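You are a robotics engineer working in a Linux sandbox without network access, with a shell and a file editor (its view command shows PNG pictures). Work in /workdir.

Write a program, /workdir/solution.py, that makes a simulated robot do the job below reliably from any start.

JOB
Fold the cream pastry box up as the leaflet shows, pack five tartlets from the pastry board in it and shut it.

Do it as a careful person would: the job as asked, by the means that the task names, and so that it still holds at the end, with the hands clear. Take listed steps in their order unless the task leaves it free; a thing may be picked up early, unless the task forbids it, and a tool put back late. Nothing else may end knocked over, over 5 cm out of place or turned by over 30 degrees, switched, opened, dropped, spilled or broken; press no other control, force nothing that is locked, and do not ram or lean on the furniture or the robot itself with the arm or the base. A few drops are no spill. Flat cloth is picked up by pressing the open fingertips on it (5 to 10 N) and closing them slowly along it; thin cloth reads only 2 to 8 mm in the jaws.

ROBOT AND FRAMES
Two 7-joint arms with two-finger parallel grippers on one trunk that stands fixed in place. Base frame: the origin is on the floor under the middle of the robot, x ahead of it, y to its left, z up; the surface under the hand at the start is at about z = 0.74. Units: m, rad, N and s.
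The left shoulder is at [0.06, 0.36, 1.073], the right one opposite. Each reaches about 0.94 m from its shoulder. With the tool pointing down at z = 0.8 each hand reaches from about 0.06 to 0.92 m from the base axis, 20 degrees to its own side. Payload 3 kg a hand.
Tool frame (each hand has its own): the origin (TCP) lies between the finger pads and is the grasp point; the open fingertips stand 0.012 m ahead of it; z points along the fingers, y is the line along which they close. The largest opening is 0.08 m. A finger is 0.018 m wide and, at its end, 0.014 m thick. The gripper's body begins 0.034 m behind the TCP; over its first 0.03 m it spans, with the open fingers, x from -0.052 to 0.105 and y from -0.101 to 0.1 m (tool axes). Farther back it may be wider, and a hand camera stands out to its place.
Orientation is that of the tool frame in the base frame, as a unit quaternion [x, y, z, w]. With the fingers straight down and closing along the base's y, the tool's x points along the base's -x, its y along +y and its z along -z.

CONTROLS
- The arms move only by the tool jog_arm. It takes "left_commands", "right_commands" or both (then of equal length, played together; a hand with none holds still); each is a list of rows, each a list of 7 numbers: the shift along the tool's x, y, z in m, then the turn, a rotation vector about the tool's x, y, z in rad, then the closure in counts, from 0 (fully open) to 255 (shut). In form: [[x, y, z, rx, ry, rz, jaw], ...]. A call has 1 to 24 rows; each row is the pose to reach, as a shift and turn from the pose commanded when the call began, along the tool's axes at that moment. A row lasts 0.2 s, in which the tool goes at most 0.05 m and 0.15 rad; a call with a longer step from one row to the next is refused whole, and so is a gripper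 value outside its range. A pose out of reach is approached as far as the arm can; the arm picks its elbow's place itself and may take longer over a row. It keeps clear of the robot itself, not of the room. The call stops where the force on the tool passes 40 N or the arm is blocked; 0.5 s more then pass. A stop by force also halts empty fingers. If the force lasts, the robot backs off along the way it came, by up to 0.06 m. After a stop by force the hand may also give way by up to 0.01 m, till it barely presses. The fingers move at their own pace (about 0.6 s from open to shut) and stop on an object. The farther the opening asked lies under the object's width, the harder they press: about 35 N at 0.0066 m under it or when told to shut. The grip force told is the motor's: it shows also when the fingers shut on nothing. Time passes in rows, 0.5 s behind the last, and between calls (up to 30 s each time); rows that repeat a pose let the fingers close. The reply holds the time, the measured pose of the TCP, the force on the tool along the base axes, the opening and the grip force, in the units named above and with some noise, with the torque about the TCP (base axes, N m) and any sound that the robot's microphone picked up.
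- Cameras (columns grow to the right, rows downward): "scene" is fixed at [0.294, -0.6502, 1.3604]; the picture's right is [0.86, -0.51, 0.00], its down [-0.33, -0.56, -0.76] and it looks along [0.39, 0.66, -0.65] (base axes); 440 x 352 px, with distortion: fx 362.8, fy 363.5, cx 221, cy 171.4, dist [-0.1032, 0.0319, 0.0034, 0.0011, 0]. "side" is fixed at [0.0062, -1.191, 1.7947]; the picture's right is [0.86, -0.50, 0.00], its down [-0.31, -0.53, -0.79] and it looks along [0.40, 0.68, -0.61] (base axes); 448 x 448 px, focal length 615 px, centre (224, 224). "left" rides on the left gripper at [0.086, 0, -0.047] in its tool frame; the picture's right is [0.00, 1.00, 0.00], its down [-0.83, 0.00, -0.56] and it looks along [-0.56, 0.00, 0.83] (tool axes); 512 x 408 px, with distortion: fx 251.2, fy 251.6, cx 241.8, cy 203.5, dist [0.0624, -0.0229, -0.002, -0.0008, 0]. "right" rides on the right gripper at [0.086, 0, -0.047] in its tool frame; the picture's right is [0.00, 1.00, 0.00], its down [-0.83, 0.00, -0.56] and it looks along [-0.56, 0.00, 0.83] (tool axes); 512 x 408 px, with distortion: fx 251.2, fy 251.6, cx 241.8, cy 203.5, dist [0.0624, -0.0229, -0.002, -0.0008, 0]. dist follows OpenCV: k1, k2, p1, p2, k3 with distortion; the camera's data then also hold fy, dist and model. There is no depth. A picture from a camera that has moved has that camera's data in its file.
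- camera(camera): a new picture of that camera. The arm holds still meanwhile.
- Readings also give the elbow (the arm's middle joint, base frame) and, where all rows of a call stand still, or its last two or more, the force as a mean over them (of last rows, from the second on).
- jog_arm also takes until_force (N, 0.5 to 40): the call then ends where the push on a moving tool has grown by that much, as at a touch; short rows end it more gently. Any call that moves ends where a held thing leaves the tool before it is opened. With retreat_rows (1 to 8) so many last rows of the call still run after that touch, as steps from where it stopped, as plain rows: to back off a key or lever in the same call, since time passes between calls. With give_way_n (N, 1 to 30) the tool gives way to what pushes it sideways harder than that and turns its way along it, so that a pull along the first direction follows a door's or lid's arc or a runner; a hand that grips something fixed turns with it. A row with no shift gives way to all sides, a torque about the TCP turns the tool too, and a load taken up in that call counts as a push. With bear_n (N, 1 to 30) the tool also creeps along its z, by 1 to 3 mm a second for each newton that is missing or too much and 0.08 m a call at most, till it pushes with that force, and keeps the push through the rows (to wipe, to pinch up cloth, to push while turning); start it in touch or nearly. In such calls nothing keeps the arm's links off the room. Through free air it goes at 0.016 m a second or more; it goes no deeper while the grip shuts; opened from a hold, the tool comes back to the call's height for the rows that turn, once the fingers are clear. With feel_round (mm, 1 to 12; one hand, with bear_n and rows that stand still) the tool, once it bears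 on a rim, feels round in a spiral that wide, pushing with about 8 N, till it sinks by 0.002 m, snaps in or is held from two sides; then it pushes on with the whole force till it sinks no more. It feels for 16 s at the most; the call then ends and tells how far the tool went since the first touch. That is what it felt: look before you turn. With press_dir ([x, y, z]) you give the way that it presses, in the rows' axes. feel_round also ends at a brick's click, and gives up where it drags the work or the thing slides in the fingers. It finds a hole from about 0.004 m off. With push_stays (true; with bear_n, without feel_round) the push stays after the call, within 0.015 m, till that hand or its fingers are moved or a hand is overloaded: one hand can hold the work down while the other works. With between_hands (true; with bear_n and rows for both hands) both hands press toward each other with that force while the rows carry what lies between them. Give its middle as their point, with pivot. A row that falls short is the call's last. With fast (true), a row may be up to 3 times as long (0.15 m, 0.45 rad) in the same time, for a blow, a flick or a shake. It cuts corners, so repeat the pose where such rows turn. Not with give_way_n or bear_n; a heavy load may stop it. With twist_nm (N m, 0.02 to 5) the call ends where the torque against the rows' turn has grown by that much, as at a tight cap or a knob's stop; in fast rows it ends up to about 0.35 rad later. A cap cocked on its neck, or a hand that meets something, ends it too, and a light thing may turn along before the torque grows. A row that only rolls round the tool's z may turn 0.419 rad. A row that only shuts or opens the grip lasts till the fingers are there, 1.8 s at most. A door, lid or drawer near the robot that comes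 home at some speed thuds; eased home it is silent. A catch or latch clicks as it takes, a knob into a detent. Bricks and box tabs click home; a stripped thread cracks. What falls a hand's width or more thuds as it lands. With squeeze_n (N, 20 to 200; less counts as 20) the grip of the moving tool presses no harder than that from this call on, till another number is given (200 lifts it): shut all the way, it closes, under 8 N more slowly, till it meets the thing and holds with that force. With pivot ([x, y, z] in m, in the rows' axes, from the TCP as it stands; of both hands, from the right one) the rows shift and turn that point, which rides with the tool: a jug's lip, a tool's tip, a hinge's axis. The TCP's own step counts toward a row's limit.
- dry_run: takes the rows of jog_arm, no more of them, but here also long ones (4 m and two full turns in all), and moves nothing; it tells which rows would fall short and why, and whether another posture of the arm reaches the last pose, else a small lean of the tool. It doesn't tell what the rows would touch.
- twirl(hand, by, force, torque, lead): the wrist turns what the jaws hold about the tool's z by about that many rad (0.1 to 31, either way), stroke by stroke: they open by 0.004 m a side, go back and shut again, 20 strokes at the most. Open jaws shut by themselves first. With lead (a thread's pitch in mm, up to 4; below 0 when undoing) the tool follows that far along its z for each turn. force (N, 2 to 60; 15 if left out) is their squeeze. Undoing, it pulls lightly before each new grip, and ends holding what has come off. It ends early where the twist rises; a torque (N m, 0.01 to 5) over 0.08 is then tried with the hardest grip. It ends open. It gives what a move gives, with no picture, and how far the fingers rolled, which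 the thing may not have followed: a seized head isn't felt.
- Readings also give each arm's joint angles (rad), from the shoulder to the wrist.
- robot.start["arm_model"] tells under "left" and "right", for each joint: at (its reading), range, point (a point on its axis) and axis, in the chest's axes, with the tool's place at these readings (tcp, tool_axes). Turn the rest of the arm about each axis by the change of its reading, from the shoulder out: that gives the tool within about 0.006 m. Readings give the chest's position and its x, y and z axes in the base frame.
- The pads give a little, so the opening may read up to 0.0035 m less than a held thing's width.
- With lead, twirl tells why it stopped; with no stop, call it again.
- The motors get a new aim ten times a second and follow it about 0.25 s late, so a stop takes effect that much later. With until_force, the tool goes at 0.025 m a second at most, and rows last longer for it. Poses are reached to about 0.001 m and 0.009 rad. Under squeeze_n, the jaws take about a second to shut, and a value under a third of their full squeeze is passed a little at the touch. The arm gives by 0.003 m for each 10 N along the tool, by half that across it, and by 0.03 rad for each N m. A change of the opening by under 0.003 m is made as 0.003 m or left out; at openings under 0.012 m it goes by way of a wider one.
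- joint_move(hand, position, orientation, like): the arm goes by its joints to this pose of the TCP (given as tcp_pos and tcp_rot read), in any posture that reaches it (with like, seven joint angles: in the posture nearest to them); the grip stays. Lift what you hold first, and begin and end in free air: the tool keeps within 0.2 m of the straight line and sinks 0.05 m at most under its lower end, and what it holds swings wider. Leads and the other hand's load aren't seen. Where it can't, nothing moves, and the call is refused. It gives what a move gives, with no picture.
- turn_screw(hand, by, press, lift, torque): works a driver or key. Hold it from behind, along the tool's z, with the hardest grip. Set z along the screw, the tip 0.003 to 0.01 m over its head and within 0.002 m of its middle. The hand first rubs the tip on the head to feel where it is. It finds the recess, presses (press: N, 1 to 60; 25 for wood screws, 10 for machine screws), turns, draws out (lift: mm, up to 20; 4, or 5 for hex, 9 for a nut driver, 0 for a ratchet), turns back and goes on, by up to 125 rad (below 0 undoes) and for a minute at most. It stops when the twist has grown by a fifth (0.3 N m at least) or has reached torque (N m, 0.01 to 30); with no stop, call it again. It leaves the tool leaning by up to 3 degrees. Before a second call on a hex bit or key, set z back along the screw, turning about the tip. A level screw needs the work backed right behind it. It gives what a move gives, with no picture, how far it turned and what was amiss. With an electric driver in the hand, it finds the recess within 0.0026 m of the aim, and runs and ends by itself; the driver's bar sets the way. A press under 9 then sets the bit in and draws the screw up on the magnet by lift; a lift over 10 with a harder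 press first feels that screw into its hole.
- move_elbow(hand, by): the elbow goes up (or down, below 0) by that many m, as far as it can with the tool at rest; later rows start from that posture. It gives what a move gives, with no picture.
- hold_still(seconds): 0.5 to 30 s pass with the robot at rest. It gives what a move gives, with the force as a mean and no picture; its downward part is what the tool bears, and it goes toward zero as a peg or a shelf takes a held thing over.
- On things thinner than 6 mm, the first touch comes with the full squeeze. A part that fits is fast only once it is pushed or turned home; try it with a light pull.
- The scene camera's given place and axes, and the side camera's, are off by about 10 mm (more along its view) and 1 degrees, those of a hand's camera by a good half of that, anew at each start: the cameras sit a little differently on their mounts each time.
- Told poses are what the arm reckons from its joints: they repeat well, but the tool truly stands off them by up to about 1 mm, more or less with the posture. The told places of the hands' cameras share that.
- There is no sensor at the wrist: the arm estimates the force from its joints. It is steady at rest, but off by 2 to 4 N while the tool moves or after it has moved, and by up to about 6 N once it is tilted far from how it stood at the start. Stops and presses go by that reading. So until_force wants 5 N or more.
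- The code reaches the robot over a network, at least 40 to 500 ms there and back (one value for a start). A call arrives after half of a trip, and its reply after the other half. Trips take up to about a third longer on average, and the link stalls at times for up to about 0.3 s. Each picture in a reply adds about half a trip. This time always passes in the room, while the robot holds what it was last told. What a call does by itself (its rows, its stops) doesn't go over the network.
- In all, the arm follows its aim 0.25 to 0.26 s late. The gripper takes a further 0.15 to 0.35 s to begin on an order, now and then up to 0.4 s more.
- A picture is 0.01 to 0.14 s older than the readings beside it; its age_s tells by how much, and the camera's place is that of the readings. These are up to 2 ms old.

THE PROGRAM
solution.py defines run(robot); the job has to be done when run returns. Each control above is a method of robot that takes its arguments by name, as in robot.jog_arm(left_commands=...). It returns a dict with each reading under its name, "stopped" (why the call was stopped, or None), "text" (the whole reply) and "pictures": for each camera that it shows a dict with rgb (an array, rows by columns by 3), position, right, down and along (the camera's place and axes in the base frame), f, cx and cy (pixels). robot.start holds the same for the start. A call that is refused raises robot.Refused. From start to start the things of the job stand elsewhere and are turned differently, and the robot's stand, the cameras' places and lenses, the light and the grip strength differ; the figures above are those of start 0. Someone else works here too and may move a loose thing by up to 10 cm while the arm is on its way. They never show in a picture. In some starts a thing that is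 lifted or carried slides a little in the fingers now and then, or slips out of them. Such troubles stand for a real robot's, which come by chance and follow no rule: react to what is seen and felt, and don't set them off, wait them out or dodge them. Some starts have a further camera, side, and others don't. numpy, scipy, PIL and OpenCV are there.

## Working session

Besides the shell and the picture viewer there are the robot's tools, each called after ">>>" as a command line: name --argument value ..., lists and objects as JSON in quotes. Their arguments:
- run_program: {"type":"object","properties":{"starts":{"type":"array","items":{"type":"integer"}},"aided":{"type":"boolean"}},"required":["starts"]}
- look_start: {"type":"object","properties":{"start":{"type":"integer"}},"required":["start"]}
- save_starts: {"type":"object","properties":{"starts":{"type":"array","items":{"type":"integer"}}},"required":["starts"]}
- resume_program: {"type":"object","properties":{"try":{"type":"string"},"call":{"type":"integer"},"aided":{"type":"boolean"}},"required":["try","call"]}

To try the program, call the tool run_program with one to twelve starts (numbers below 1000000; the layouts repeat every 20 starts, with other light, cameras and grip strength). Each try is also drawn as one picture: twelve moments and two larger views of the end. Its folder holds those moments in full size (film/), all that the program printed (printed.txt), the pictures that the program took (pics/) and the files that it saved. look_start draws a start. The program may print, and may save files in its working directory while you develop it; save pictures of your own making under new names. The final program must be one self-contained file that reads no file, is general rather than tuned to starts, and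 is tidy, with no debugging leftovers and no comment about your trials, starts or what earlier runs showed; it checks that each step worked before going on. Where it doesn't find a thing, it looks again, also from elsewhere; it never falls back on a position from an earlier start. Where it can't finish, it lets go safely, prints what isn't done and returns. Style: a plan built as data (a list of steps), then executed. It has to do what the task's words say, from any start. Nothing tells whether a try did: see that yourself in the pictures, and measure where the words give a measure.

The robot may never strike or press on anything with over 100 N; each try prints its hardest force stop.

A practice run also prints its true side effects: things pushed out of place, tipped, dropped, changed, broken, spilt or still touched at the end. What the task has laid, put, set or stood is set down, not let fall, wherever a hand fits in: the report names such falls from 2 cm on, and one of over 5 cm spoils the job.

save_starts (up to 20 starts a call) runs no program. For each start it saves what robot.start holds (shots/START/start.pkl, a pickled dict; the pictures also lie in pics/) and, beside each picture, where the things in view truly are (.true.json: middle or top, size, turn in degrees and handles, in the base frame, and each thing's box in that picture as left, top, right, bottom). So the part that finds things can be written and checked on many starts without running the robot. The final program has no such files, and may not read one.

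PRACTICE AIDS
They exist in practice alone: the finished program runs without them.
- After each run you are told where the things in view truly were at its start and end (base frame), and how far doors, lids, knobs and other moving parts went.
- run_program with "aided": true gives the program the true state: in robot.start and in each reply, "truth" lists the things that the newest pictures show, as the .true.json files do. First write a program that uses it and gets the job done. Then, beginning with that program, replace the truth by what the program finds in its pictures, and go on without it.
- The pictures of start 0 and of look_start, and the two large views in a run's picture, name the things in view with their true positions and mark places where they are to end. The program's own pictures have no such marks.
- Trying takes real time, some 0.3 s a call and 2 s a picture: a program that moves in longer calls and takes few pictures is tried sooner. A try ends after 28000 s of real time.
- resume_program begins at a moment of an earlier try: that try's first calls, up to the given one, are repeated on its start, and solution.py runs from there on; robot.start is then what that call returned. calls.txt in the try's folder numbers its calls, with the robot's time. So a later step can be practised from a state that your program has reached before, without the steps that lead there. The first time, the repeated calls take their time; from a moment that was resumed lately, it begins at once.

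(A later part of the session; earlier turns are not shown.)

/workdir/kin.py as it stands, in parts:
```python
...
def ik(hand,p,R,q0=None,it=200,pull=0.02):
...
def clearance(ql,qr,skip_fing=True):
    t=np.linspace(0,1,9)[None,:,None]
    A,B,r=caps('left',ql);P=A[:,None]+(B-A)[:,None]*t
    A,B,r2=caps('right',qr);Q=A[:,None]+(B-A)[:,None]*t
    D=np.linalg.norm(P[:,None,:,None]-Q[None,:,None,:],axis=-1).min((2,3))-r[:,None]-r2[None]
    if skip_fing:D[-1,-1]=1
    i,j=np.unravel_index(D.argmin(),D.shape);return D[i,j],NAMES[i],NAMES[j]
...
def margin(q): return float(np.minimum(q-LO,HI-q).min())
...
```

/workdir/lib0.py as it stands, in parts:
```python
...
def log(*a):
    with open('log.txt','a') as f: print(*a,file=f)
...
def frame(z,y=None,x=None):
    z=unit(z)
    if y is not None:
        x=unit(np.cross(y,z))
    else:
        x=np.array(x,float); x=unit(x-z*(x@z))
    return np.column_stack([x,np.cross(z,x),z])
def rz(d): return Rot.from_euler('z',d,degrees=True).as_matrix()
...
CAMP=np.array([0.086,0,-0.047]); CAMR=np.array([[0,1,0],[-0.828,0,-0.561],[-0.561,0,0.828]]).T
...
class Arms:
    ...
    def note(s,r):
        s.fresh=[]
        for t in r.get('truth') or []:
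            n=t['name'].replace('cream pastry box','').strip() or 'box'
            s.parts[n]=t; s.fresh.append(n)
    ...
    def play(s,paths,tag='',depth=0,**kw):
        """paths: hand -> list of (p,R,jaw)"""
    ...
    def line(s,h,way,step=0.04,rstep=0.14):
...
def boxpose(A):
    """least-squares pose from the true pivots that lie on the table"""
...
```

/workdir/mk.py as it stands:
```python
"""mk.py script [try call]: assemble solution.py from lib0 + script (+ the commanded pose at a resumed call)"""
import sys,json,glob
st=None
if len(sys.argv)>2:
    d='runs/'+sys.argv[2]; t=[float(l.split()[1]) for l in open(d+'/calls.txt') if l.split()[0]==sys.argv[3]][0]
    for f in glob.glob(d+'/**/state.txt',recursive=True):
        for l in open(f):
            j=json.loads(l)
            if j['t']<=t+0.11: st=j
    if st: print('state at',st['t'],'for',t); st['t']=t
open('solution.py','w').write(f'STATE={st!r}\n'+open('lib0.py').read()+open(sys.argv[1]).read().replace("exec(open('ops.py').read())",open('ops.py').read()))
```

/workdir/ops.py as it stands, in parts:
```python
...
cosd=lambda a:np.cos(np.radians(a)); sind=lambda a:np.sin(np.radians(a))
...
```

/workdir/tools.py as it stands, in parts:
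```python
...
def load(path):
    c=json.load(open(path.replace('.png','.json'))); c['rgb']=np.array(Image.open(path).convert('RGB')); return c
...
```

View /workdir/tmp/b.png

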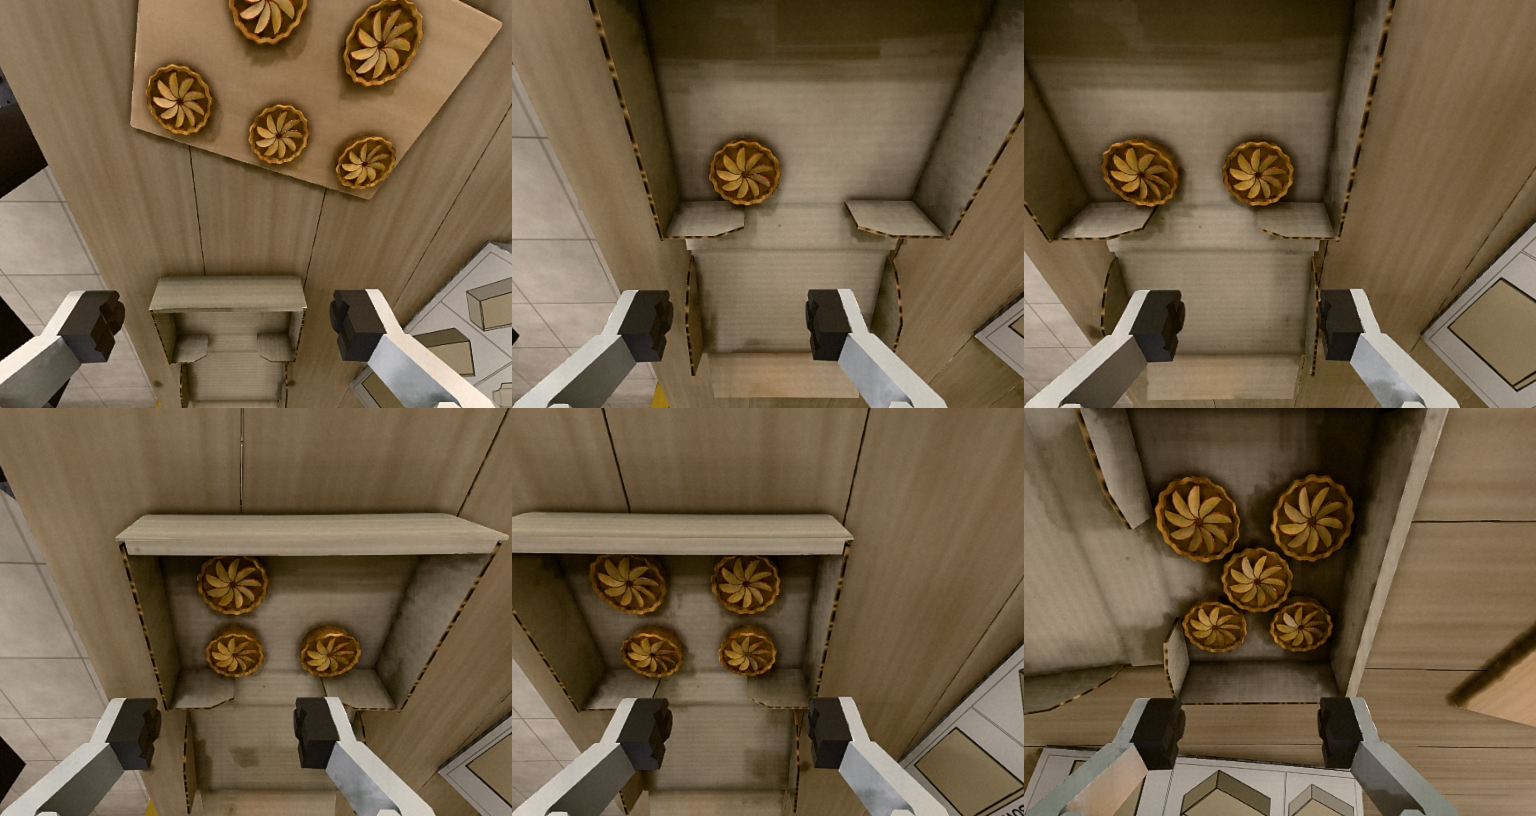

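```bash
cd /workdir && cat > d1.py <<'E'
def view(pos,az,pitch):
    """camera at pos, standing out from the hand toward az, looking inward by pitch from straight down"""
    d=np.array([cosd(az),sind(az),0]); l=pitch-34.1
    R=frame(-Z*cosd(l)-d*sind(l),x=d); return np.array(pos)-R@CAMP,R
X=np.array([1.,0,0]); Y=np.array([0,1.,0]); cosd=lambda a:np.cos(np.radians(a)); sind=lambda a:np.sin(np.radians(a))
def aim(c,az,pitch,h,ahead=8):
    d=np.array([cosd(az),sind(az),0]); return view(np.array([c[0],c[1],0.74+h])+d*h*np.tan(np.radians(pitch-ahead)),az,pitch)
def run(robot):
    A=Arms(robot); data=[]
    def shot(h,tag):
        r=robot.camera(camera=h); A.note(r); data.append(dict(tag=tag,hand=h,t=r['time_s'],pos=r[h+'_tcp_pos'],rot=r[h+'_tcp_rot'],gap=r[h+'_finger_gap'],truth=r['truth'])); json.dump(data,open('data.json','w'))
    def go(h,g,tag): A.play({h:A.line(h,[(*g,0)],0.048,0.148)+[(*g,0)]},tag)
    A.play({'right':A.line('right',[(*view((0.46,-0.18,1.19),180,22),0)],0.048),'left':A.line('left',[(*view((0.48,0.20,1.17),180,24),0)],0.048)},'overview')
    shot('right','over'); shot('left','over')
    o,B=boxpose(A); c=o+B@np.array([0,0.05,0]); log(o,c)
    go('left',view((0.52,0.34,1.12),150,30),'away')
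    for az,pitch,h in((180,24,0.32),(270,28,0.30),(345,28,0.32)):
        go('right',aim(c,az,pitch,h),f'r{az}'); shot('right',f'c{az}')
    go('right',(np.array([0.55,-0.50,1.02]),frame(-Z,x=[0,-1,0])),'park')
    c=o+B@np.array([0,-0.02,0])
    for az,pitch,h in((165,34,0.32),(90,40,0.28),(20,34,0.32)):
        go('left',aim(c,az,pitch,h),f'l{az}'); shot('left',f'c{az}')
E
cat > x.py <<'E'
STATE=None
exec(open('lib0.py').read()); exec(open('d1.py').read())
import kin,json,glob
for n in range(20):
    t=[t for f in glob.glob(f'shots/{n}/pics/*.true.json') for t in json.load(open(f))['things'] if t['name']=='cream pastry box'][0]
    o=np.array(t['centre']); B=rz(t['yaw']); out=[]
    q=kin.ik('right',*view((0.46,-0.18,1.19),180,22)); out.append(q[1]); qo=kin.ik('left',*view((0.48,0.20,1.17),180,24)); out.append(qo[1]); cl=[kin.clearance(qo[0],q[0])[0]]
    ql=kin.ik('left',*view((0.52,0.34,1.12),150,30),qo[0])[0]; c=o+B@np.array([0,0.05,0]); m=[]
    for az,pitch,h in((180,24,0.32),(225,26,0.31),(270,28,0.30),(345,28,0.32)):
        q=kin.ik('right',*aim(c,az,pitch,h),q[0]); out.append(q[1]); cl.append(kin.clearance(ql,q[0])[0]); m.append(kin.margin(q[0]))
    qr=kin.ik('right',np.array([0.55,-0.50,1.02]),frame(-Z,x=[0,-1,0]),q[0])[0]; c=o+B@np.array([0,-0.02,0]); q=(ql,)
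    for az,pitch,h in((165,34,0.32),(90,40,0.28),(20,34,0.32)):
        q=kin.ik('left',*aim(c,az,pitch,h),q[0]); out.append(q[1]); cl.append(kin.clearance(q[0],qr)[0]); m.append(kin.margin(q[0]))
    print(n,t['centre'][:2],t['yaw'],np.round(np.array(out)*1000).astype(int),np.round(cl,2),np.round(m,1))
E
python3 x.py
```

```text
0 [0.665, -0.058] 169.0 [0 0 0 0 0 0 0 0 0] [0.17 0.2  0.21 0.23 0.23 0.26 0.35 0.29] [1.2 1.2 1.3 1.2 1.2 1.2 0.4]
1 [0.592, -0.176] 169.0 [0 0 0 0 0 0 0 0 0] [0.17 0.29 0.3  0.32 0.31 0.14 0.25 0.18] [0.9 0.9 0.8 0.9 1.1 1.2 0.4]
2 [0.658, -0.16] -180.0 [ 0  0  0  0  0  0  0  0 50] [0.17 0.29 0.29 0.31 0.31 0.17 0.27 0.22] [1.2 1.2 1.1 1.1 0.9 0.9 0. ]
3 [0.682, -0.168] 178.0 [ 0  0  0  0  0  0  0  0 50] [0.17 0.3  0.3  0.32 0.32 0.17 0.26 0.25] [1.2 1.3 1.2 1.1 0.7 0.8 0. ]
4 [0.68, -0.269] 143.0 [ 0  0  0  0  0  0 50 50 50] [0.17 0.37 0.37 0.39 0.38 0.12 0.17 0.28] [1.1 1.1 1.  0.9 0.  0.  0. ]
5 [0.699, -0.012] -170.0 [0 0 0 0 0 0 0 0 0] [0.17 0.18 0.18 0.2  0.2  0.3  0.39 0.34] [0.8 0.9 0.9 0.8 1.2 1.1 0.4]
6 [0.706, -0.226] 119.0 [ 0  0  0  0  0  0 50 50 50] [0.17 0.32 0.32 0.34 0.34 0.14 0.21 0.31] [1.2 1.2 1.1 1.  0.  0.  0. ]
7 [0.692, -0.195] 140.0 [ 0  0  0  0  0  0  0  0 50] [0.17 0.31 0.31 0.33 0.32 0.14 0.24 0.28] [1.2 1.2 1.1 1.1 0.4 0.5 0. ]
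8 [0.635, -0.189] -125.0 [ 0  0  0  0  0  0  0  0 50] [0.17 0.3  0.3  0.32 0.32 0.13 0.24 0.17] [1.2 1.2 1.2 1.1 0.9 1.  0. ]
9 [0.681, -0.176] -178.0 [ 0  0  0  0  0  0  0  0 50] [0.17 0.3  0.31 0.32 0.32 0.17 0.25 0.24] [1.2 1.3 1.2 1.1 0.7 0.7 0. ]
10 [0.695, -0.199] 164.0 [ 0  0  0  0  0  0  0  0 50] [0.17 0.32 0.32 0.34 0.34 0.14 0.24 0.27] [1.2 1.2 1.2 1.1 0.4 0.5 0. ]
11 [0.693, -0.293] -163.0 [ 0  0  0  0  0  0 50 50 50] [0.17 0.41 0.41 0.42 0.42 0.13 0.17 0.38] [1.1 1.2 1.3 0.9 0.  0.  0. ]
12 [0.698, -0.251] -173.0 [ 0  0  0  0  0  0 50  9 50] [0.17 0.37 0.37 0.39 0.39 0.11 0.18 0.27] [1.1 1.2 1.3 1.  0.  0.  0. ]
13 [0.631, -0.102] 162.0 [0 0 0 0 0 0 0 0 0] [0.17 0.23 0.24 0.26 0.25 0.22 0.31 0.25] [1.1 1.1 1.  1.1 1.2 1.2 0.5]
14 [0.679, -0.044] 176.0 [0 0 0 0 0 0 0 0 0] [0.17 0.2  0.2  0.22 0.22 0.28 0.36 0.31] [1.  1.1 1.2 1.1 1.2 1.1 0.4]
15 [0.684, -0.161] -151.0 [ 0  0  0  0  0  0  0  0 50] [0.17 0.29 0.29 0.31 0.31 0.17 0.26 0.24] [1.  1.1 1.2 1.1 0.8 0.8 0. ]
16 [0.557, -0.168] 165.0 [0 0 0 0 0 0 0 0 0] [0.17 0.29 0.3  0.32 0.31 0.15 0.27 0.19] [0.8 0.8 0.7 0.8 1.2 1.2 0.7]
17 [0.642, -0.057] 144.0 [0 0 0 0 0 0 0 0 0] [0.17 0.19 0.2  0.22 0.22 0.26 0.34 0.29] [1.2 1.2 1.1 1.2 1.2 1.2 0.6]
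18 [0.638, -0.123] -162.0 [0 0 0 0 0 0 0 0 0] [0.17 0.25 0.26 0.28 0.27 0.2  0.29 0.23] [1.3 1.2 1.1 1.2 1.1 1.2 0.4]
19 [0.678, -0.194] 171.0 [ 0  0  0  0  0  0  0  0 50] [0.17 0.32 0.32 0.34 0.33 0.15 0.24 0.25] [1.3 1.2 1.1 1.1 0.6 0.7 0. ]
```

```bash
cd /workdir && python3 - <<'E'
s=open('d1.py').read()
s=s.replace("""    for az,pitch,h in((165,34,0.32),(90,40,0.28),(20,34,0.32)):
        go('left',aim(c,az,pitch,h),f'l{az}'); shot('left',f'c{az}')""","""    for az,pitch,p in((165,34,(0.46,-0.02,1.06)),(90,38,(0.60,0.10,1.03)),(40,40,(0.72,0.08,1.05))):
        go('left',view(p,az,pitch),f'l{az}'); shot('left',f'c{az}')""")
open('d1.py','w').write(s)
E
python3 mk.py d1.py
```

```text
(no output)
```

>>> run_program --starts '[21,22,24,26,28,29,31,32,35,36,37,39]' --aided true

```text
start 21: the program crashed; ended at 2 s after 2 calls; force stops 0; side effects: none; picture: runs/054_start21/film.png
truly, at the start (base frame, m): cream pastry box middle [0.592, -0.176, 0.741], turned 169.0 degrees; tartlet middle [0.627, 0.204, 0.761], turned -88.0 degrees; cream pastry box inside top [0.591, -0.177, 0.743], turned 169.0 degrees; tartlet middle [0.697, 0.261, 0.761], turned -13.0 degrees; tartlet middle [0.704, 0.171, 0.761], turned -63.0 degrees; tartlet middle [0.62, 0.294, 0.761], turned -38.0 degrees; tartlet middle [0.549, 0.238, 0.761], turned -113.0 degrees; pastry board middle [0.642, 0.241, 0.746], turned -113.0 degrees; cream pastry box right side middle [0.473, -0.153, 0.741], turned to 0.0 degrees (shut 90.0, open 0.0); cream pastry box right front ear middle [0.493, -0.054, 0.741], turned to -0.0 degrees (shut 90.0, open 0.0); cream pastry box front wall middle [0.611, -0.079, 0.741], turned to -0.0 degrees (shut 90.0, open 0.0); cream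 pastry box wall top middle [0.616, -0.052, 0.741], turned to -0.0 degrees (shut 90.0, open 0.0); cream pastry box right back ear middle [0.455, -0.248, 0.741], turned to 0.0 degrees (shut 90.0, open 0.0); cream pastry box back wall middle [0.573, -0.272, 0.741], turned to -0.0 degrees (shut 90.0, open 0.0); cream pastry box inner wall middle [0.621, -0.026, 0.741], turned to 0.0 degrees (shut 90.0, open 0.0); cream pastry box left side middle [0.71, -0.199, 0.741], turned to 0.0 degrees (shut 90.0, open 0.0)
truly, at the end (base frame, m): cream pastry box middle [0.592, -0.176, 0.741], turned 169.0 degrees; tartlet middle [0.627, 0.204, 0.761], turned -88.0 degrees; cream pastry box inside top [0.591, -0.177, 0.743], turned 169.0 degrees; tartlet middle [0.697, 0.261, 0.761], turned -13.0 degrees; tartlet middle [0.704, 0.171, 0.761], turned -63.0 degrees; tartlet middle [0.62, 0.294, 0.761], turned -38.0 degrees; tartlet middle [0.549, 0.238, 0.761], turned -113.0 degrees; pastry board middle [0.642, 0.241, 0.746], turned -113.0 degrees; cream pastry box right side middle [0.473, -0.153, 0.741], turned to 0.0 degrees (shut 90.0, open 0.0); cream pastry box back wall middle [0.573, -0.272, 0.741], turned to -0.0 degrees (shut 90.0, open 0.0); cream pastry box right back ear middle [0.455, -0.248, 0.741], turned to 0.0 degrees (shut 90.0, open 0.0); cream pastry box front wall middle [0.611, -0.079, 0.741], turned to -0.0 degrees (shut 90.0, open 0.0); cream pastry box right front ear middle [0.493, -0.054, 0.741], turned to -0.0 degrees (shut 90.0, open 0.0); cream pastry box wall top middle [0.616, -0.052, 0.741], turned to -0.0 degrees (shut 90.0, open 0.0); cream pastry box inner wall middle [0.621, -0.026, 0.741], turned to 0.0 degrees (shut 90.0, open 0.0); cream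 pastry box left side middle [0.71, -0.199, 0.741], turned to 0.0 degrees (shut 90.0, open 0.0)
truly, parts that move: cream pastry box right side turns from 90 (shut) to 0 (open) degrees: 0 at the start, 0 to 0 on the way, 0 at the end; cream pastry box right front ear turns from 90 (shut) to 0 (open) degrees: -0 at the start, -0 to -0 on the way, -0 at the end; cream pastry box front wall turns from 90 (shut) to 0 (open) degrees: -0 at the start, -0 to -0 on the way, -0 at the end; cream pastry box wall top turns from 90 (shut) to 0 (open) degrees: -0 at the start, -0 to -0 on the way, -0 at the end; cream pastry box right back ear turns from 90 (shut) to 0 (open) degrees: 0 at the start, 0 to 0 on the way, 0 at the end; cream pastry box back wall turns from 90 (shut) to 0 (open) degrees: -0 at the start, -0 to -0 on the way, -0 at the end; cream pastry box inner wall turns from 90 (shut) to 0 (open) degrees: 0 at the start, 0 to 0 on the way, 0 at the end; cream pastry box left side turns from 90 (shut) to 0 (open) degrees: 0 at the start, 0 to 0 on the way, 0 at the end
Traceback (most recent call last):
  File "solution.py", line 123, in run
    shot('right','over'); shot('left','over')
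    ~~~~^^^^^^^^^^^^^^^^
  File "solution.py", line 120, in shot
    r=robot.camera(camera=h); A.note(r); data.append(dict(tag=tag,hand=h,t=r['time_s'],pos=r[h+'_tcp_pos'],rot=r[h+'_tcp_rot'],gap=r[h+'_finger_gap'],truth=r['truth'])); json.dump(data,open('data.json','w'))
                                                                           ~^^^^^^^^^^
KeyError: 'time_s'

start 22: the program crashed; ended at 2 s after 2 calls; force stops 0; side effects: none; picture: runs/054_start22/film.png
truly, at the start (base frame, m): cream pastry box middle [0.658, -0.16, 0.741], turned -180.0 degrees; tartlet middle [0.653, 0.28, 0.761], turned -178.0 degrees; cream pastry box inside top [0.659, -0.161, 0.743], turned -180.0 degrees; tartlet middle [0.686, 0.357, 0.761], turned 157.0 degrees; tartlet middle [0.743, 0.287, 0.761], turned -128.0 degrees; tartlet middle [0.62, 0.203, 0.761], turned -153.0 degrees; tartlet middle [0.71, 0.21, 0.761], turned -103.0 degrees; cream pastry box right side middle [0.538, -0.161, 0.741], turned to 0.0 degrees (shut 90.0, open 0.0); cream pastry box right back ear middle [0.539, -0.258, 0.741], turned to 0.0 degrees (shut 90.0, open 0.0); cream pastry box right front ear middle [0.537, -0.061, 0.741], turned to -0.0 degrees (shut 90.0, open 0.0); cream pastry box back wall middle [0.659, -0.258, 0.741], turned to -0.0 degrees (shut 90.0, open 0.0); pastry board middle [0.69, 0.264, 0.746], turned 157.0 degrees; cream pastry box front wall middle [0.658, -0.061, 0.741], turned to -0.0 degrees (shut 90.0, open 0.0); cream pastry box right lid wing middle [0.55, -0.355, 0.741], turned to 0.0 degrees (shut 90.0, open 0.0); cream pastry box wall top middle [0.658, -0.034, 0.741], turned to -0.0 degrees (shut 90.0, open 0.0); cream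 pastry box lid middle [0.66, -0.351, 0.741], turned to 0.0 degrees (shut 90.0, open 0.0)
truly, at the end (base frame, m): cream pastry box middle [0.658, -0.16, 0.741], turned -180.0 degrees; tartlet middle [0.653, 0.28, 0.761], turned -178.0 degrees; cream pastry box inside top [0.659, -0.161, 0.743], turned -180.0 degrees; tartlet middle [0.686, 0.357, 0.761], turned 157.0 degrees; tartlet middle [0.743, 0.287, 0.761], turned -128.0 degrees; tartlet middle [0.62, 0.203, 0.761], turned -153.0 degrees; tartlet middle [0.71, 0.21, 0.761], turned -103.0 degrees; cream pastry box right side middle [0.538, -0.161, 0.741], turned to 0.0 degrees (shut 90.0, open 0.0); pastry board middle [0.69, 0.264, 0.746], turned 157.0 degrees; cream pastry box right back ear middle [0.539, -0.258, 0.741], turned to 0.0 degrees (shut 90.0, open 0.0); cream pastry box right front ear middle [0.537, -0.061, 0.741], turned to -0.0 degrees (shut 90.0, open 0.0); cream pastry box back wall middle [0.659, -0.258, 0.741], turned to -0.0 degrees (shut 90.0, open 0.0); cream pastry box front wall middle [0.658, -0.061, 0.741], turned to -0.0 degrees (shut 90.0, open 0.0); cream pastry box right lid wing middle [0.55, -0.355, 0.741], turned to 0.0 degrees (shut 90.0, open 0.0); cream pastry box wall top middle [0.658, -0.034, 0.741], turned to -0.0 degrees (shut 90.0, open 0.0); cream pastry box inner wall middle [0.657, -0.007, 0.741], turned to -0.0 degrees (shut 90.0, open 0.0)
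truly, parts that move: cream pastry box right side turns from 90 (shut) to 0 (open) degrees: 0 at the start, 0 to 0 on the way, 0 at the end; cream pastry box right back ear turns from 90 (shut) to 0 (open) degrees: 0 at the start, 0 to 0 on the way, 0 at the end; cream pastry box right front ear turns from 90 (shut) to 0 (open) degrees: -0 at the start, -0 to -0 on the way, -0 at the end; cream pastry box back wall turns from 90 (shut) to 0 (open) degrees: -0 at the start, -0 to -0 on the way, -0 at the end; cream pastry box front wall turns from 90 (shut) to 0 (open) degrees: -0 at the start, -0 to -0 on the way, -0 at the end; cream pastry box right lid wing turns from 90 (shut) to 0 (open) degrees: 0 at the start, 0 to 0 on the way, 0 at the end; cream pastry box wall top turns from 90 (shut) to 0 (open) degrees: -0 at the start, -0 to -0 on the way, -0 at the end; cream pastry box lid turns from 90 (shut) to 0 (open) degrees: 0 at the start, 0 to 0 on the way, 0 at the end
Traceback (most recent call last):
  File "solution.py", line 123, in run
    shot('right','over'); shot('left','over')
    ~~~~^^^^^^^^^^^^^^^^
  File "solution.py", line 120, in shot
    r=robot.camera(camera=h); A.note(r); data.append(dict(tag=tag,hand=h,t=r['time_s'],pos=r[h+'_tcp_pos'],rot=r[h+'_tcp_rot'],gap=r[h+'_finger_gap'],truth=r['truth'])); json.dump(data,open('data.json','w'))
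                                                                           ~^^^^^^^^^^
KeyError: 'time_s'

start 24: the program crashed; ended at 2 s after 2 calls; force stops 0; side effects: none; picture: runs/054_start24/film.png
truly, at the start (base frame, m): cream pastry box middle [0.68, -0.269, 0.741], turned 143.0 degrees; tartlet middle [0.587, 0.128, 0.761], turned 23.0 degrees; cream pastry box inside top [0.679, -0.27, 0.743], turned 143.0 degrees; tartlet middle [0.602, 0.039, 0.761], turned -52.0 degrees; tartlet middle [0.735, 0.142, 0.761], turned -2.0 degrees; tartlet middle [0.669, 0.091, 0.761], turned -27.0 degrees; tartlet middle [0.653, 0.18, 0.761], turned 48.0 degrees; cream pastry box right side middle [0.584, -0.196, 0.741], turned to 0.0 degrees (shut 90.0, open 0.0); pastry board middle [0.644, 0.122, 0.746], turned -52.0 degrees; cream pastry box right back ear middle [0.525, -0.273, 0.741], turned to 0.0 degrees (shut 90.0, open 0.0); cream pastry box right front ear middle [0.645, -0.116, 0.741], turned to -0.0 degrees (shut 90.0, open 0.0); cream pastry box back wall middle [0.62, -0.347, 0.741], turned to -0.0 degrees (shut 90.0, open 0.0); cream pastry box right lid wing middle [0.474, -0.356, 0.741], turned to 0.0 degrees (shut 90.0, open 0.0); cream pastry box front wall middle [0.739, -0.191, 0.741], turned to -0.0 degrees (shut 90.0, open 0.0); cream pastry box wall top middle [0.756, -0.169, 0.741], turned to -0.0 degrees (shut 90.0, open 0.0); cream pastry box inner wall middle [0.772, -0.148, 0.741], turned to 0.0 degrees (shut 90.0, open 0.0)
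truly, at the end (base frame, m): cream pastry box middle [0.68, -0.269, 0.741], turned 143.0 degrees; tartlet middle [0.587, 0.128, 0.761], turned 23.0 degrees; cream pastry box inside top [0.679, -0.27, 0.743], turned 143.0 degrees; tartlet middle [0.602, 0.039, 0.761], turned -52.0 degrees; tartlet middle [0.735, 0.142, 0.761], turned -2.0 degrees; tartlet middle [0.669, 0.091, 0.761], turned -27.0 degrees; tartlet middle [0.653, 0.18, 0.761], turned 48.0 degrees; pastry board middle [0.644, 0.122, 0.746], turned -52.0 degrees; cream pastry box right side middle [0.584, -0.196, 0.741], turned to 0.0 degrees (shut 90.0, open 0.0); cream pastry box right back ear middle [0.525, -0.273, 0.741], turned to 0.0 degrees (shut 90.0, open 0.0); cream pastry box right front ear middle [0.645, -0.116, 0.741], turned to -0.0 degrees (shut 90.0, open 0.0); cream pastry box right lid wing middle [0.474, -0.356, 0.741], turned to 0.0 degrees (shut 90.0, open 0.0); cream pastry box back wall middle [0.62, -0.347, 0.741], turned to -0.0 degrees (shut 90.0, open 0.0); cream pastry box front wall middle [0.739, -0.191, 0.741], turned to -0.0 degrees (shut 90.0, open 0.0); cream pastry box wall top middle [0.756, -0.169, 0.741], turned to -0.0 degrees (shut 90.0, open 0.0)
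truly, parts that move: cream pastry box right side turns from 90 (shut) to 0 (open) degrees: 0 at the start, 0 to 0 on the way, 0 at the end; cream pastry box right back ear turns from 90 (shut) to 0 (open) degrees: 0 at the start, 0 to 0 on the way, 0 at the end; cream pastry box right front ear turns from 90 (shut) to 0 (open) degrees: -0 at the start, -0 to -0 on the way, -0 at the end; cream pastry box back wall turns from 90 (shut) to 0 (open) degrees: -0 at the start, -0 to -0 on the way, -0 at the end; cream pastry box right lid wing turns from 90 (shut) to 0 (open) degrees: 0 at the start, 0 to 0 on the way, 0 at the end; cream pastry box front wall turns from 90 (shut) to 0 (open) degrees: -0 at the start, -0 to -0 on the way, -0 at the end; cream pastry box wall top turns from 90 (shut) to 0 (open) degrees: -0 at the start, -0 to -0 on the way, -0 at the end; cream pastry box inner wall turns from 90 (shut) to 0 (open) degrees: 0 at the start, 0 to 0 on the way, 0 at the end
Traceback (most recent call last):
  File "solution.py", line 123, in run
    shot('right','over'); shot('left','over')
    ~~~~^^^^^^^^^^^^^^^^
  File "solution.py", line 120, in shot
    r=robot.camera(camera=h); A.note(r); data.append(dict(tag=tag,hand=h,t=r['time_s'],pos=r[h+'_tcp_pos'],rot=r[h+'_tcp_rot'],gap=r[h+'_finger_gap'],truth=r['truth'])); json.dump(data,open('data.json','w'))
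                                                                           ~^^^^^^^^^^
KeyError: 'time_s'

start 26: the program crashed; ended at 2 s after 2 calls; force stops 0; side effects: none; picture: runs/054_start26/film.png
truly, at the start (base frame, m): cream pastry box middle [0.706, -0.226, 0.741], turned 119.0 degrees; tartlet middle [0.812, 0.155, 0.761], turned -165.0 degrees; cream pastry box inside top [0.704, -0.226, 0.743], turned 119.0 degrees; tartlet middle [0.739, 0.114, 0.761], turned -140.0 degrees; tartlet middle [0.809, 0.246, 0.761], turned 120.0 degrees; tartlet middle [0.736, 0.204, 0.761], turned 145.0 degrees; tartlet middle [0.663, 0.163, 0.761], turned 170.0 degrees; pastry board middle [0.756, 0.169, 0.746], turned 120.0 degrees; cream pastry box right back ear middle [0.561, -0.168, 0.741], turned to 0.0 degrees (shut 90.0, open 0.0); cream pastry box right lid wing middle [0.482, -0.224, 0.741], turned to 0.0 degrees (shut 90.0, open 0.0); cream pastry box right side middle [0.647, -0.12, 0.741], turned to 0.0 degrees (shut 90.0, open 0.0); cream pastry box back wall middle [0.62, -0.274, 0.741], turned to -0.0 degrees (shut 90.0, open 0.0); cream pastry box lid middle [0.539, -0.319, 0.741], turned to -0.0 degrees (shut 90.0, open 0.0); cream pastry box lid flap middle [0.462, -0.362, 0.741], turned to -0.0 degrees (shut 90.0, open 0.0); cream pastry box right front ear middle [0.734, -0.072, 0.741], turned to -0.0 degrees (shut 90.0, open 0.0); cream pastry box front wall middle [0.791, -0.178, 0.741], turned to -0.0 degrees (shut 90.0, open 0.0)
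truly, at the end (base frame, m): cream pastry box middle [0.706, -0.226, 0.741], turned 119.0 degrees; tartlet middle [0.812, 0.155, 0.761], turned -165.0 degrees; cream pastry box inside top [0.704, -0.226, 0.743], turned 119.0 degrees; tartlet middle [0.739, 0.114, 0.761], turned -140.0 degrees; tartlet middle [0.809, 0.246, 0.761], turned 120.0 degrees; tartlet middle [0.736, 0.204, 0.761], turned 145.0 degrees; tartlet middle [0.663, 0.163, 0.761], turned 170.0 degrees; cream pastry box right back ear middle [0.561, -0.168, 0.741], turned to 0.0 degrees (shut 90.0, open 0.0); cream pastry box right lid wing middle [0.482, -0.224, 0.741], turned to 0.0 degrees (shut 90.0, open 0.0); cream pastry box back wall middle [0.62, -0.274, 0.741], turned to -0.0 degrees (shut 90.0, open 0.0); cream pastry box right side middle [0.647, -0.12, 0.741], turned to 0.0 degrees (shut 90.0, open 0.0); cream pastry box lid middle [0.539, -0.319, 0.741], turned to -0.0 degrees (shut 90.0, open 0.0); pastry board middle [0.756, 0.169, 0.746], turned 120.0 degrees; cream pastry box lid flap middle [0.462, -0.362, 0.741], turned to -0.0 degrees (shut 90.0, open 0.0); cream pastry box right front ear middle [0.734, -0.072, 0.741], turned to -0.0 degrees (shut 90.0, open 0.0)
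truly, parts that move: cream pastry box right back ear turns from 90 (shut) to 0 (open) degrees: 0 at the start, 0 to 0 on the way, 0 at the end; cream pastry box right lid wing turns from 90 (shut) to 0 (open) degrees: 0 at the start, 0 to 0 on the way, 0 at the end; cream pastry box right side turns from 90 (shut) to 0 (open) degrees: 0 at the start, 0 to 0 on the way, 0 at the end; cream pastry box back wall turns from 90 (shut) to 0 (open) degrees: -0 at the start, -0 to -0 on the way, -0 at the end; cream pastry box lid turns from 90 (shut) to 0 (open) degrees: -0 at the start, -0 to -0 on the way, -0 at the end; cream pastry box lid flap turns from 90 (shut) to 0 (open) degrees: -0 at the start, -0 to -0 on the way, -0 at the end; cream pastry box right front ear turns from 90 (shut) to 0 (open) degrees: -0 at the start, -0 to -0 on the way, -0 at the end; cream pastry box front wall turns from 90 (shut) to 0 (open) degrees: -0 at the start, -0 to -0 on the way, -0 at the end
Traceback (most recent call last):
  File "solution.py", line 123, in run
    shot('right','over'); shot('left','over')
    ~~~~^^^^^^^^^^^^^^^^
  File "solution.py", line 120, in shot
    r=robot.camera(camera=h); A.note(r); data.append(dict(tag=tag,hand=h,t=r['time_s'],pos=r[h+'_tcp_pos'],rot=r[h+'_tcp_rot'],gap=r[h+'_finger_gap'],truth=r['truth'])); json.dump(data,open('data.json','w'))
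                                                                           ~^^^^^^^^^^
KeyError: 'time_s'

start 28: the program crashed; ended at 2 s after 2 calls; force stops 0; side effects: none; picture: runs/054_start28/film.png
truly, at the start (base frame, m): cream pastry box middle [0.635, -0.189, 0.741], turned -125.0 degrees; tartlet middle [0.569, 0.285, 0.761], turned 159.0 degrees; cream pastry box inside top [0.636, -0.19, 0.743], turned -125.0 degrees; tartlet middle [0.714, 0.249, 0.761], turned -176.0 degrees; tartlet middle [0.728, 0.339, 0.761], turned 109.0 degrees; tartlet middle [0.635, 0.222, 0.761], turned -151.0 degrees; tartlet middle [0.649, 0.312, 0.761], turned 134.0 degrees; cream pastry box front wall middle [0.554, -0.133, 0.741], turned to -0.0 degrees (shut 90.0, open 0.0); cream pastry box wall top middle [0.532, -0.117, 0.741], turned to -0.0 degrees (shut 90.0, open 0.0); cream pastry box left front ear middle [0.622, -0.033, 0.741], turned to -0.0 degrees (shut 90.0, open 0.0); cream pastry box inner wall middle [0.51, -0.102, 0.741], turned to 0.0 degrees (shut 90.0, open 0.0); cream pastry box left side middle [0.704, -0.09, 0.741], turned to 0.0 degrees (shut 90.0, open 0.0); cream pastry box right front ear middle [0.484, -0.231, 0.741], turned to -0.0 degrees (shut 90.0, open 0.0); cream pastry box back wall middle [0.715, -0.245, 0.741], turned to -0.0 degrees (shut 90.0, open 0.0); cream pastry box right side middle [0.566, -0.288, 0.741], turned to 0.0 degrees (shut 90.0, open 0.0); cream pastry box left back ear middle [0.784, -0.146, 0.741], turned to 0.0 degrees (shut 90.0, open 0.0)
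truly, at the end (base frame, m): cream pastry box middle [0.635, -0.189, 0.741], turned -125.0 degrees; tartlet middle [0.569, 0.285, 0.761], turned 159.0 degrees; cream pastry box inside top [0.636, -0.19, 0.743], turned -125.0 degrees; tartlet middle [0.714, 0.249, 0.761], turned -176.0 degrees; tartlet middle [0.728, 0.339, 0.761], turned 109.0 degrees; tartlet middle [0.635, 0.222, 0.761], turned -151.0 degrees; tartlet middle [0.649, 0.312, 0.761], turned 134.0 degrees; pastry board middle [0.662, 0.274, 0.746], turned 109.0 degrees; cream pastry box front wall middle [0.554, -0.133, 0.741], turned to -0.0 degrees (shut 90.0, open 0.0); cream pastry box wall top middle [0.532, -0.117, 0.741], turned to -0.0 degrees (shut 90.0, open 0.0); cream pastry box right front ear middle [0.484, -0.231, 0.741], turned to -0.0 degrees (shut 90.0, open 0.0); cream pastry box inner wall middle [0.51, -0.102, 0.741], turned to 0.0 degrees (shut 90.0, open 0.0); cream pastry box right side middle [0.566, -0.288, 0.741], turned to 0.0 degrees (shut 90.0, open 0.0); cream pastry box left front ear middle [0.622, -0.033, 0.741], turned to -0.0 degrees (shut 90.0, open 0.0); cream pastry box left side middle [0.704, -0.09, 0.741], turned to 0.0 degrees (shut 90.0, open 0.0); cream pastry box back wall middle [0.715, -0.245, 0.741], turned to -0.0 degrees (shut 90.0, open 0.0)
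truly, parts that move: cream pastry box front wall turns from 90 (shut) to 0 (open) degrees: -0 at the start, -0 to -0 on the way, -0 at the end; cream pastry box wall top turns from 90 (shut) to 0 (open) degrees: -0 at the start, -0 to -0 on the way, -0 at the end; cream pastry box left front ear turns from 90 (shut) to 0 (open) degrees: -0 at the start, -0 to -0 on the way, -0 at the end; cream pastry box inner wall turns from 90 (shut) to 0 (open) degrees: 0 at the start, 0 to 0 on the way, 0 at the end; cream pastry box left side turns from 90 (shut) to 0 (open) degrees: 0 at the start, 0 to 0 on the way, 0 at the end; cream pastry box right front ear turns from 90 (shut) to 0 (open) degrees: -0 at the start, -0 to -0 on the way, -0 at the end; cream pastry box back wall turns from 90 (shut) to 0 (open) degrees: -0 at the start, -0 to -0 on the way, -0 at the end; cream pastry box right side turns from 90 (shut) to 0 (open) degrees: 0 at the start, 0 to 0 on the way, 0 at the end
Traceback (most recent call last):
  File "solution.py", line 123, in run
    shot('right','over'); shot('left','over')
    ~~~~^^^^^^^^^^^^^^^^
  File "solution.py", line 120, in shot
    r=robot.camera(camera=h); A.note(r); data.append(dict(tag=tag,hand=h,t=r['time_s'],pos=r[h+'_tcp_pos'],rot=r[h+'_tcp_rot'],gap=r[h+'_finger_gap'],truth=r['truth'])); json.dump(data,open('data.json','w'))
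                                                                           ~^^^^^^^^^^
KeyError: 'time_s'

start 29: the program crashed; ended at 2 s after 2 calls; force stops 0; side effects: none; picture: runs/054_start29/film.png
truly, at the start (base frame, m): cream pastry box middle [0.681, -0.176, 0.741], turned -178.0 degrees; tartlet middle [0.738, 0.223, 0.761], turned 89.0 degrees; cream pastry box inside top [0.681, -0.177, 0.743], turned -178.0 degrees; tartlet middle [0.741, 0.133, 0.761], turned 139.0 degrees; tartlet middle [0.813, 0.187, 0.761], turned 64.0 degrees; tartlet middle [0.662, 0.26, 0.761], turned 114.0 degrees; tartlet middle [0.665, 0.169, 0.761], turned 164.0 degrees; pastry board middle [0.72, 0.187, 0.746], turned 64.0 degrees; cream pastry box right side middle [0.56, -0.181, 0.741], turned to 0.0 degrees (shut 90.0, open 0.0); cream pastry box right front ear middle [0.556, -0.081, 0.741], turned to -0.0 degrees (shut 90.0, open 0.0); cream pastry box right back ear middle [0.565, -0.278, 0.741], turned to 0.0 degrees (shut 90.0, open 0.0); cream pastry box front wall middle [0.676, -0.077, 0.741], turned to -0.0 degrees (shut 90.0, open 0.0); cream pastry box wall top middle [0.675, -0.05, 0.741], turned to -0.0 degrees (shut 90.0, open 0.0); cream pastry box back wall middle [0.685, -0.274, 0.741], turned to -0.0 degrees (shut 90.0, open 0.0); cream pastry box inner wall middle [0.674, -0.023, 0.741], turned to 0.0 degrees (shut 90.0, open 0.0); cream pastry box right lid wing middle [0.579, -0.374, 0.741], turned to 0.0 degrees (shut 90.0, open 0.0)
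truly, at the end (base frame, m): cream pastry box middle [0.681, -0.176, 0.741], turned -178.0 degrees; tartlet middle [0.738, 0.223, 0.761], turned 89.0 degrees; cream pastry box inside top [0.681, -0.177, 0.743], turned -178.0 degrees; tartlet middle [0.741, 0.133, 0.761], turned 139.0 degrees; tartlet middle [0.813, 0.187, 0.761], turned 64.0 degrees; tartlet middle [0.662, 0.26, 0.761], turned 114.0 degrees; tartlet middle [0.665, 0.169, 0.761], turned 164.0 degrees; cream pastry box right side middle [0.56, -0.181, 0.741], turned to 0.0 degrees (shut 90.0, open 0.0); cream pastry box right front ear middle [0.556, -0.081, 0.741], turned to -0.0 degrees (shut 90.0, open 0.0); cream pastry box right back ear middle [0.565, -0.278, 0.741], turned to 0.0 degrees (shut 90.0, open 0.0); pastry board middle [0.72, 0.187, 0.746], turned 64.0 degrees; cream pastry box front wall middle [0.676, -0.077, 0.741], turned to -0.0 degrees (shut 90.0, open 0.0); cream pastry box back wall middle [0.685, -0.274, 0.741], turned to -0.0 degrees (shut 90.0, open 0.0); cream pastry box wall top middle [0.675, -0.05, 0.741], turned to -0.0 degrees (shut 90.0, open 0.0); cream pastry box right lid wing middle [0.579, -0.374, 0.741], turned to 0.0 degrees (shut 90.0, open 0.0); cream pastry box inner wall middle [0.674, -0.023, 0.741], turned to 0.0 degrees (shut 90.0, open 0.0)
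truly, parts that move: cream pastry box right side turns from 90 (shut) to 0 (open) degrees: 0 at the start, 0 to 0 on the way, 0 at the end; cream pastry box right front ear turns from 90 (shut) to 0 (open) degrees: -0 at the start, -0 to -0 on the way, -0 at the end; cream pastry box right back ear turns from 90 (shut) to 0 (open) degrees: 0 at the start, 0 to 0 on the way, 0 at the end; cream pastry box front wall turns from 90 (shut) to 0 (open) degrees: -0 at the start, -0 to -0 on the way, -0 at the end; cream pastry box wall top turns from 90 (shut) to 0 (open) degrees: -0 at the start, -0 to -0 on the way, -0 at the end; cream pastry box back wall turns from 90 (shut) to 0 (open) degrees: -0 at the start, -0 to -0 on the way, -0 at the end; cream pastry box inner wall turns from 90 (shut) to 0 (open) degrees: 0 at the start, 0 to 0 on the way, 0 at the end; cream pastry box right lid wing turns from 90 (shut) to 0 (open) degrees: 0 at the start, 0 to 0 on the way, 0 at the end
Traceback (most recent call last):
  File "solution.py", line 123, in run
    shot('right','over'); shot('left','over')
    ~~~~^^^^^^^^^^^^^^^^
  File "solution.py", line 120, in shot
    r=robot.camera(camera=h); A.note(r); data.append(dict(tag=tag,hand=h,t=r['time_s'],pos=r[h+'_tcp_pos'],rot=r[h+'_tcp_rot'],gap=r[h+'_finger_gap'],truth=r['truth'])); json.dump(data,open('data.json','w'))
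                                                                           ~^^^^^^^^^^
KeyError: 'time_s'

start 31: the program crashed; ended at 2 s after 2 calls; force stops 0; side effects: none; picture: runs/054_start31/film.png
truly, at the start (base frame, m): cream pastry box middle [0.693, -0.293, 0.741], turned -163.0 degrees; tartlet middle [0.698, 0.109, 0.761], turned -128.0 degrees; cream pastry box inside top [0.694, -0.294, 0.743], turned -163.0 degrees; tartlet middle [0.777, 0.153, 0.761], turned -78.0 degrees; tartlet middle [0.696, 0.193, 0.761], turned -153.0 degrees; tartlet middle [0.775, 0.237, 0.761], turned -103.0 degrees; tartlet middle [0.694, 0.276, 0.761], turned -178.0 degrees; pastry board middle [0.736, 0.194, 0.746], turned -178.0 degrees; cream pastry box right front ear middle [0.549, -0.232, 0.741], turned to -0.0 degrees (shut 90.0, open 0.0); cream pastry box inner wall middle [0.649, -0.147, 0.741], turned to 0.0 degrees (shut 90.0, open 0.0); cream pastry box right side middle [0.578, -0.328, 0.741], turned to 0.0 degrees (shut 90.0, open 0.0); cream pastry box wall top middle [0.657, -0.172, 0.741], turned to -0.0 degrees (shut 90.0, open 0.0); cream pastry box front wall middle [0.665, -0.199, 0.741], turned to -0.0 degrees (shut 90.0, open 0.0); cream pastry box right back ear middle [0.606, -0.421, 0.741], turned to 0.0 degrees (shut 90.0, open 0.0)
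truly, at the end (base frame, m): cream pastry box middle [0.693, -0.293, 0.741], turned -163.0 degrees; tartlet middle [0.698, 0.109, 0.761], turned -128.0 degrees; cream pastry box inside top [0.694, -0.294, 0.743], turned -163.0 degrees; tartlet middle [0.777, 0.153, 0.761], turned -78.0 degrees; tartlet middle [0.696, 0.193, 0.761], turned -153.0 degrees; tartlet middle [0.775, 0.237, 0.761], turned -103.0 degrees; tartlet middle [0.694, 0.276, 0.761], turned -178.0 degrees; cream pastry box right front ear middle [0.549, -0.232, 0.741], turned to -0.0 degrees (shut 90.0, open 0.0); cream pastry box inner wall middle [0.649, -0.147, 0.741], turned to 0.0 degrees (shut 90.0, open 0.0); cream pastry box wall top middle [0.657, -0.172, 0.741], turned to -0.0 degrees (shut 90.0, open 0.0); pastry board middle [0.736, 0.194, 0.746], turned -178.0 degrees; cream pastry box front wall middle [0.665, -0.199, 0.741], turned to -0.0 degrees (shut 90.0, open 0.0); cream pastry box right side middle [0.578, -0.328, 0.741], turned to 0.0 degrees (shut 90.0, open 0.0)
truly, parts that move: cream pastry box right front ear turns from 90 (shut) to 0 (open) degrees: -0 at the start, -0 to -0 on the way, -0 at the end; cream pastry box inner wall turns from 90 (shut) to 0 (open) degrees: 0 at the start, 0 to 0 on the way, 0 at the end; cream pastry box right side turns from 90 (shut) to 0 (open) degrees: 0 at the start, 0 to 0 on the way, 0 at the end; cream pastry box wall top turns from 90 (shut) to 0 (open) degrees: -0 at the start, -0 to -0 on the way, -0 at the end; cream pastry box front wall turns from 90 (shut) to 0 (open) degrees: -0 at the start, -0 to -0 on the way, -0 at the end; cream pastry box right back ear turns from 90 (shut) to 0 (open) degrees: 0 at the start, 0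 to 0 on the way, 0 at the end
Traceback (most recent call last):
  File "solution.py", line 123, in run
    shot('right','over'); shot('left','over')
    ~~~~^^^^^^^^^^^^^^^^
  File "solution.py", line 120, in shot
    r=robot.camera(camera=h); A.note(r); data.append(dict(tag=tag,hand=h,t=r['time_s'],pos=r[h+'_tcp_pos'],rot=r[h+'_tcp_rot'],gap=r[h+'_finger_gap'],truth=r['truth'])); json.dump(data,open('data.json','w'))
                                                                           ~^^^^^^^^^^
KeyError: 'time_s'

start 32: the program crashed; ended at 3 s after 2 calls; force stops 0; side effects: none; picture: runs/054_start32/film.png
truly, at the start (base frame, m): cream pastry box middle [0.698, -0.251, 0.741], turned -173.0 degrees; tartlet middle [0.824, 0.092, 0.761], turned 23.0 degrees; cream pastry box inside top [0.698, -0.253, 0.743], turned -173.0 degrees; tartlet middle [0.745, 0.136, 0.761], turned 98.0 degrees; tartlet middle [0.822, 0.008, 0.761], turned -2.0 degrees; tartlet middle [0.826, 0.176, 0.761], turned 48.0 degrees; tartlet middle [0.743, 0.052, 0.761], turned 73.0 degrees; cream pastry box right side middle [0.578, -0.266, 0.741], turned to 0.0 degrees (shut 90.0, open 0.0); cream pastry box right back ear middle [0.591, -0.363, 0.741], turned to 0.0 degrees (shut 90.0, open 0.0); cream pastry box back wall middle [0.71, -0.348, 0.741], turned to -0.0 degrees (shut 90.0, open 0.0); cream pastry box right front ear middle [0.565, -0.167, 0.741], turned to -0.0 degrees (shut 90.0, open 0.0); cream pastry box front wall middle [0.685, -0.153, 0.741], turned to -0.0 degrees (shut 90.0, open 0.0); cream pastry box wall top middle [0.682, -0.126, 0.741], turned to -0.0 degrees (shut 90.0, open 0.0); cream pastry box right lid wing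 middle [0.613, -0.458, 0.741], turned to 0.0 degrees (shut 90.0, open 0.0); cream pastry box inner wall middle [0.678, -0.1, 0.741], turned to 0.0 degrees (shut 90.0, open 0.0); cream pastry box lid middle [0.722, -0.441, 0.741], turned to 0.0 degrees (shut 90.0, open 0.0)
truly, at the end (base frame, m): cream pastry box middle [0.698, -0.251, 0.741], turned -173.0 degrees; tartlet middle [0.824, 0.092, 0.761], turned 23.0 degrees; cream pastry box inside top [0.698, -0.253, 0.743], turned -173.0 degrees; tartlet middle [0.745, 0.136, 0.761], turned 98.0 degrees; tartlet middle [0.822, 0.008, 0.761], turned -2.0 degrees; tartlet middle [0.826, 0.176, 0.761], turned 48.0 degrees; tartlet middle [0.743, 0.052, 0.761], turned 73.0 degrees; cream pastry box right front ear middle [0.565, -0.167, 0.741], turned to -0.0 degrees (shut 90.0, open 0.0); cream pastry box right side middle [0.578, -0.266, 0.741], turned to 0.0 degrees (shut 90.0, open 0.0); cream pastry box front wall middle [0.685, -0.153, 0.741], turned to -0.0 degrees (shut 90.0, open 0.0); cream pastry box wall top middle [0.682, -0.126, 0.741], turned to -0.0 degrees (shut 90.0, open 0.0); cream pastry box inner wall middle [0.678, -0.1, 0.741], turned to 0.0 degrees (shut 90.0, open 0.0); cream pastry box right back ear middle [0.591, -0.363, 0.741], turned to 0.0 degrees (shut 90.0, open 0.0); pastry board middle [0.784, 0.093, 0.746], turned -2.0 degrees
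truly, parts that move: cream pastry box right side turns from 90 (shut) to 0 (open) degrees: 0 at the start, 0 to 0 on the way, 0 at the end; cream pastry box right back ear turns from 90 (shut) to 0 (open) degrees: 0 at the start, 0 to 0 on the way, 0 at the end; cream pastry box back wall turns from 90 (shut) to 0 (open) degrees: -0 at the start, -0 to -0 on the way, -0 at the end; cream pastry box right front ear turns from 90 (shut) to 0 (open) degrees: -0 at the start, -0 to -0 on the way, -0 at the end; cream pastry box front wall turns from 90 (shut) to 0 (open) degrees: -0 at the start, -0 to -0 on the way, -0 at the end; cream pastry box wall top turns from 90 (shut) to 0 (open) degrees: -0 at the start, -0 to -0 on the way, -0 at the end; cream pastry box right lid wing turns from 90 (shut) to 0 (open) degrees: 0 at the start, 0 to 0 on the way, 0 at the end; cream pastry box inner wall turns from 90 (shut) to 0 (open) degrees: 0 at the start, 0 to 0 on the way, 0 at the end
Traceback (most recent call last):
  File "solution.py", line 123, in run
    shot('right','over'); shot('left','over')
    ~~~~^^^^^^^^^^^^^^^^
  File "solution.py", line 120, in shot
    r=robot.camera(camera=h); A.note(r); data.append(dict(tag=tag,hand=h,t=r['time_s'],pos=r[h+'_tcp_pos'],rot=r[h+'_tcp_rot'],gap=r[h+'_finger_gap'],truth=r['truth'])); json.dump(data,open('data.json','w'))
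                                                                           ~^^^^^^^^^^
KeyError: 'time_s'

start 35: the program crashed; ended at 3 s after 2 calls; force stops 0; side effects: none; picture: runs/054_start35/film.png
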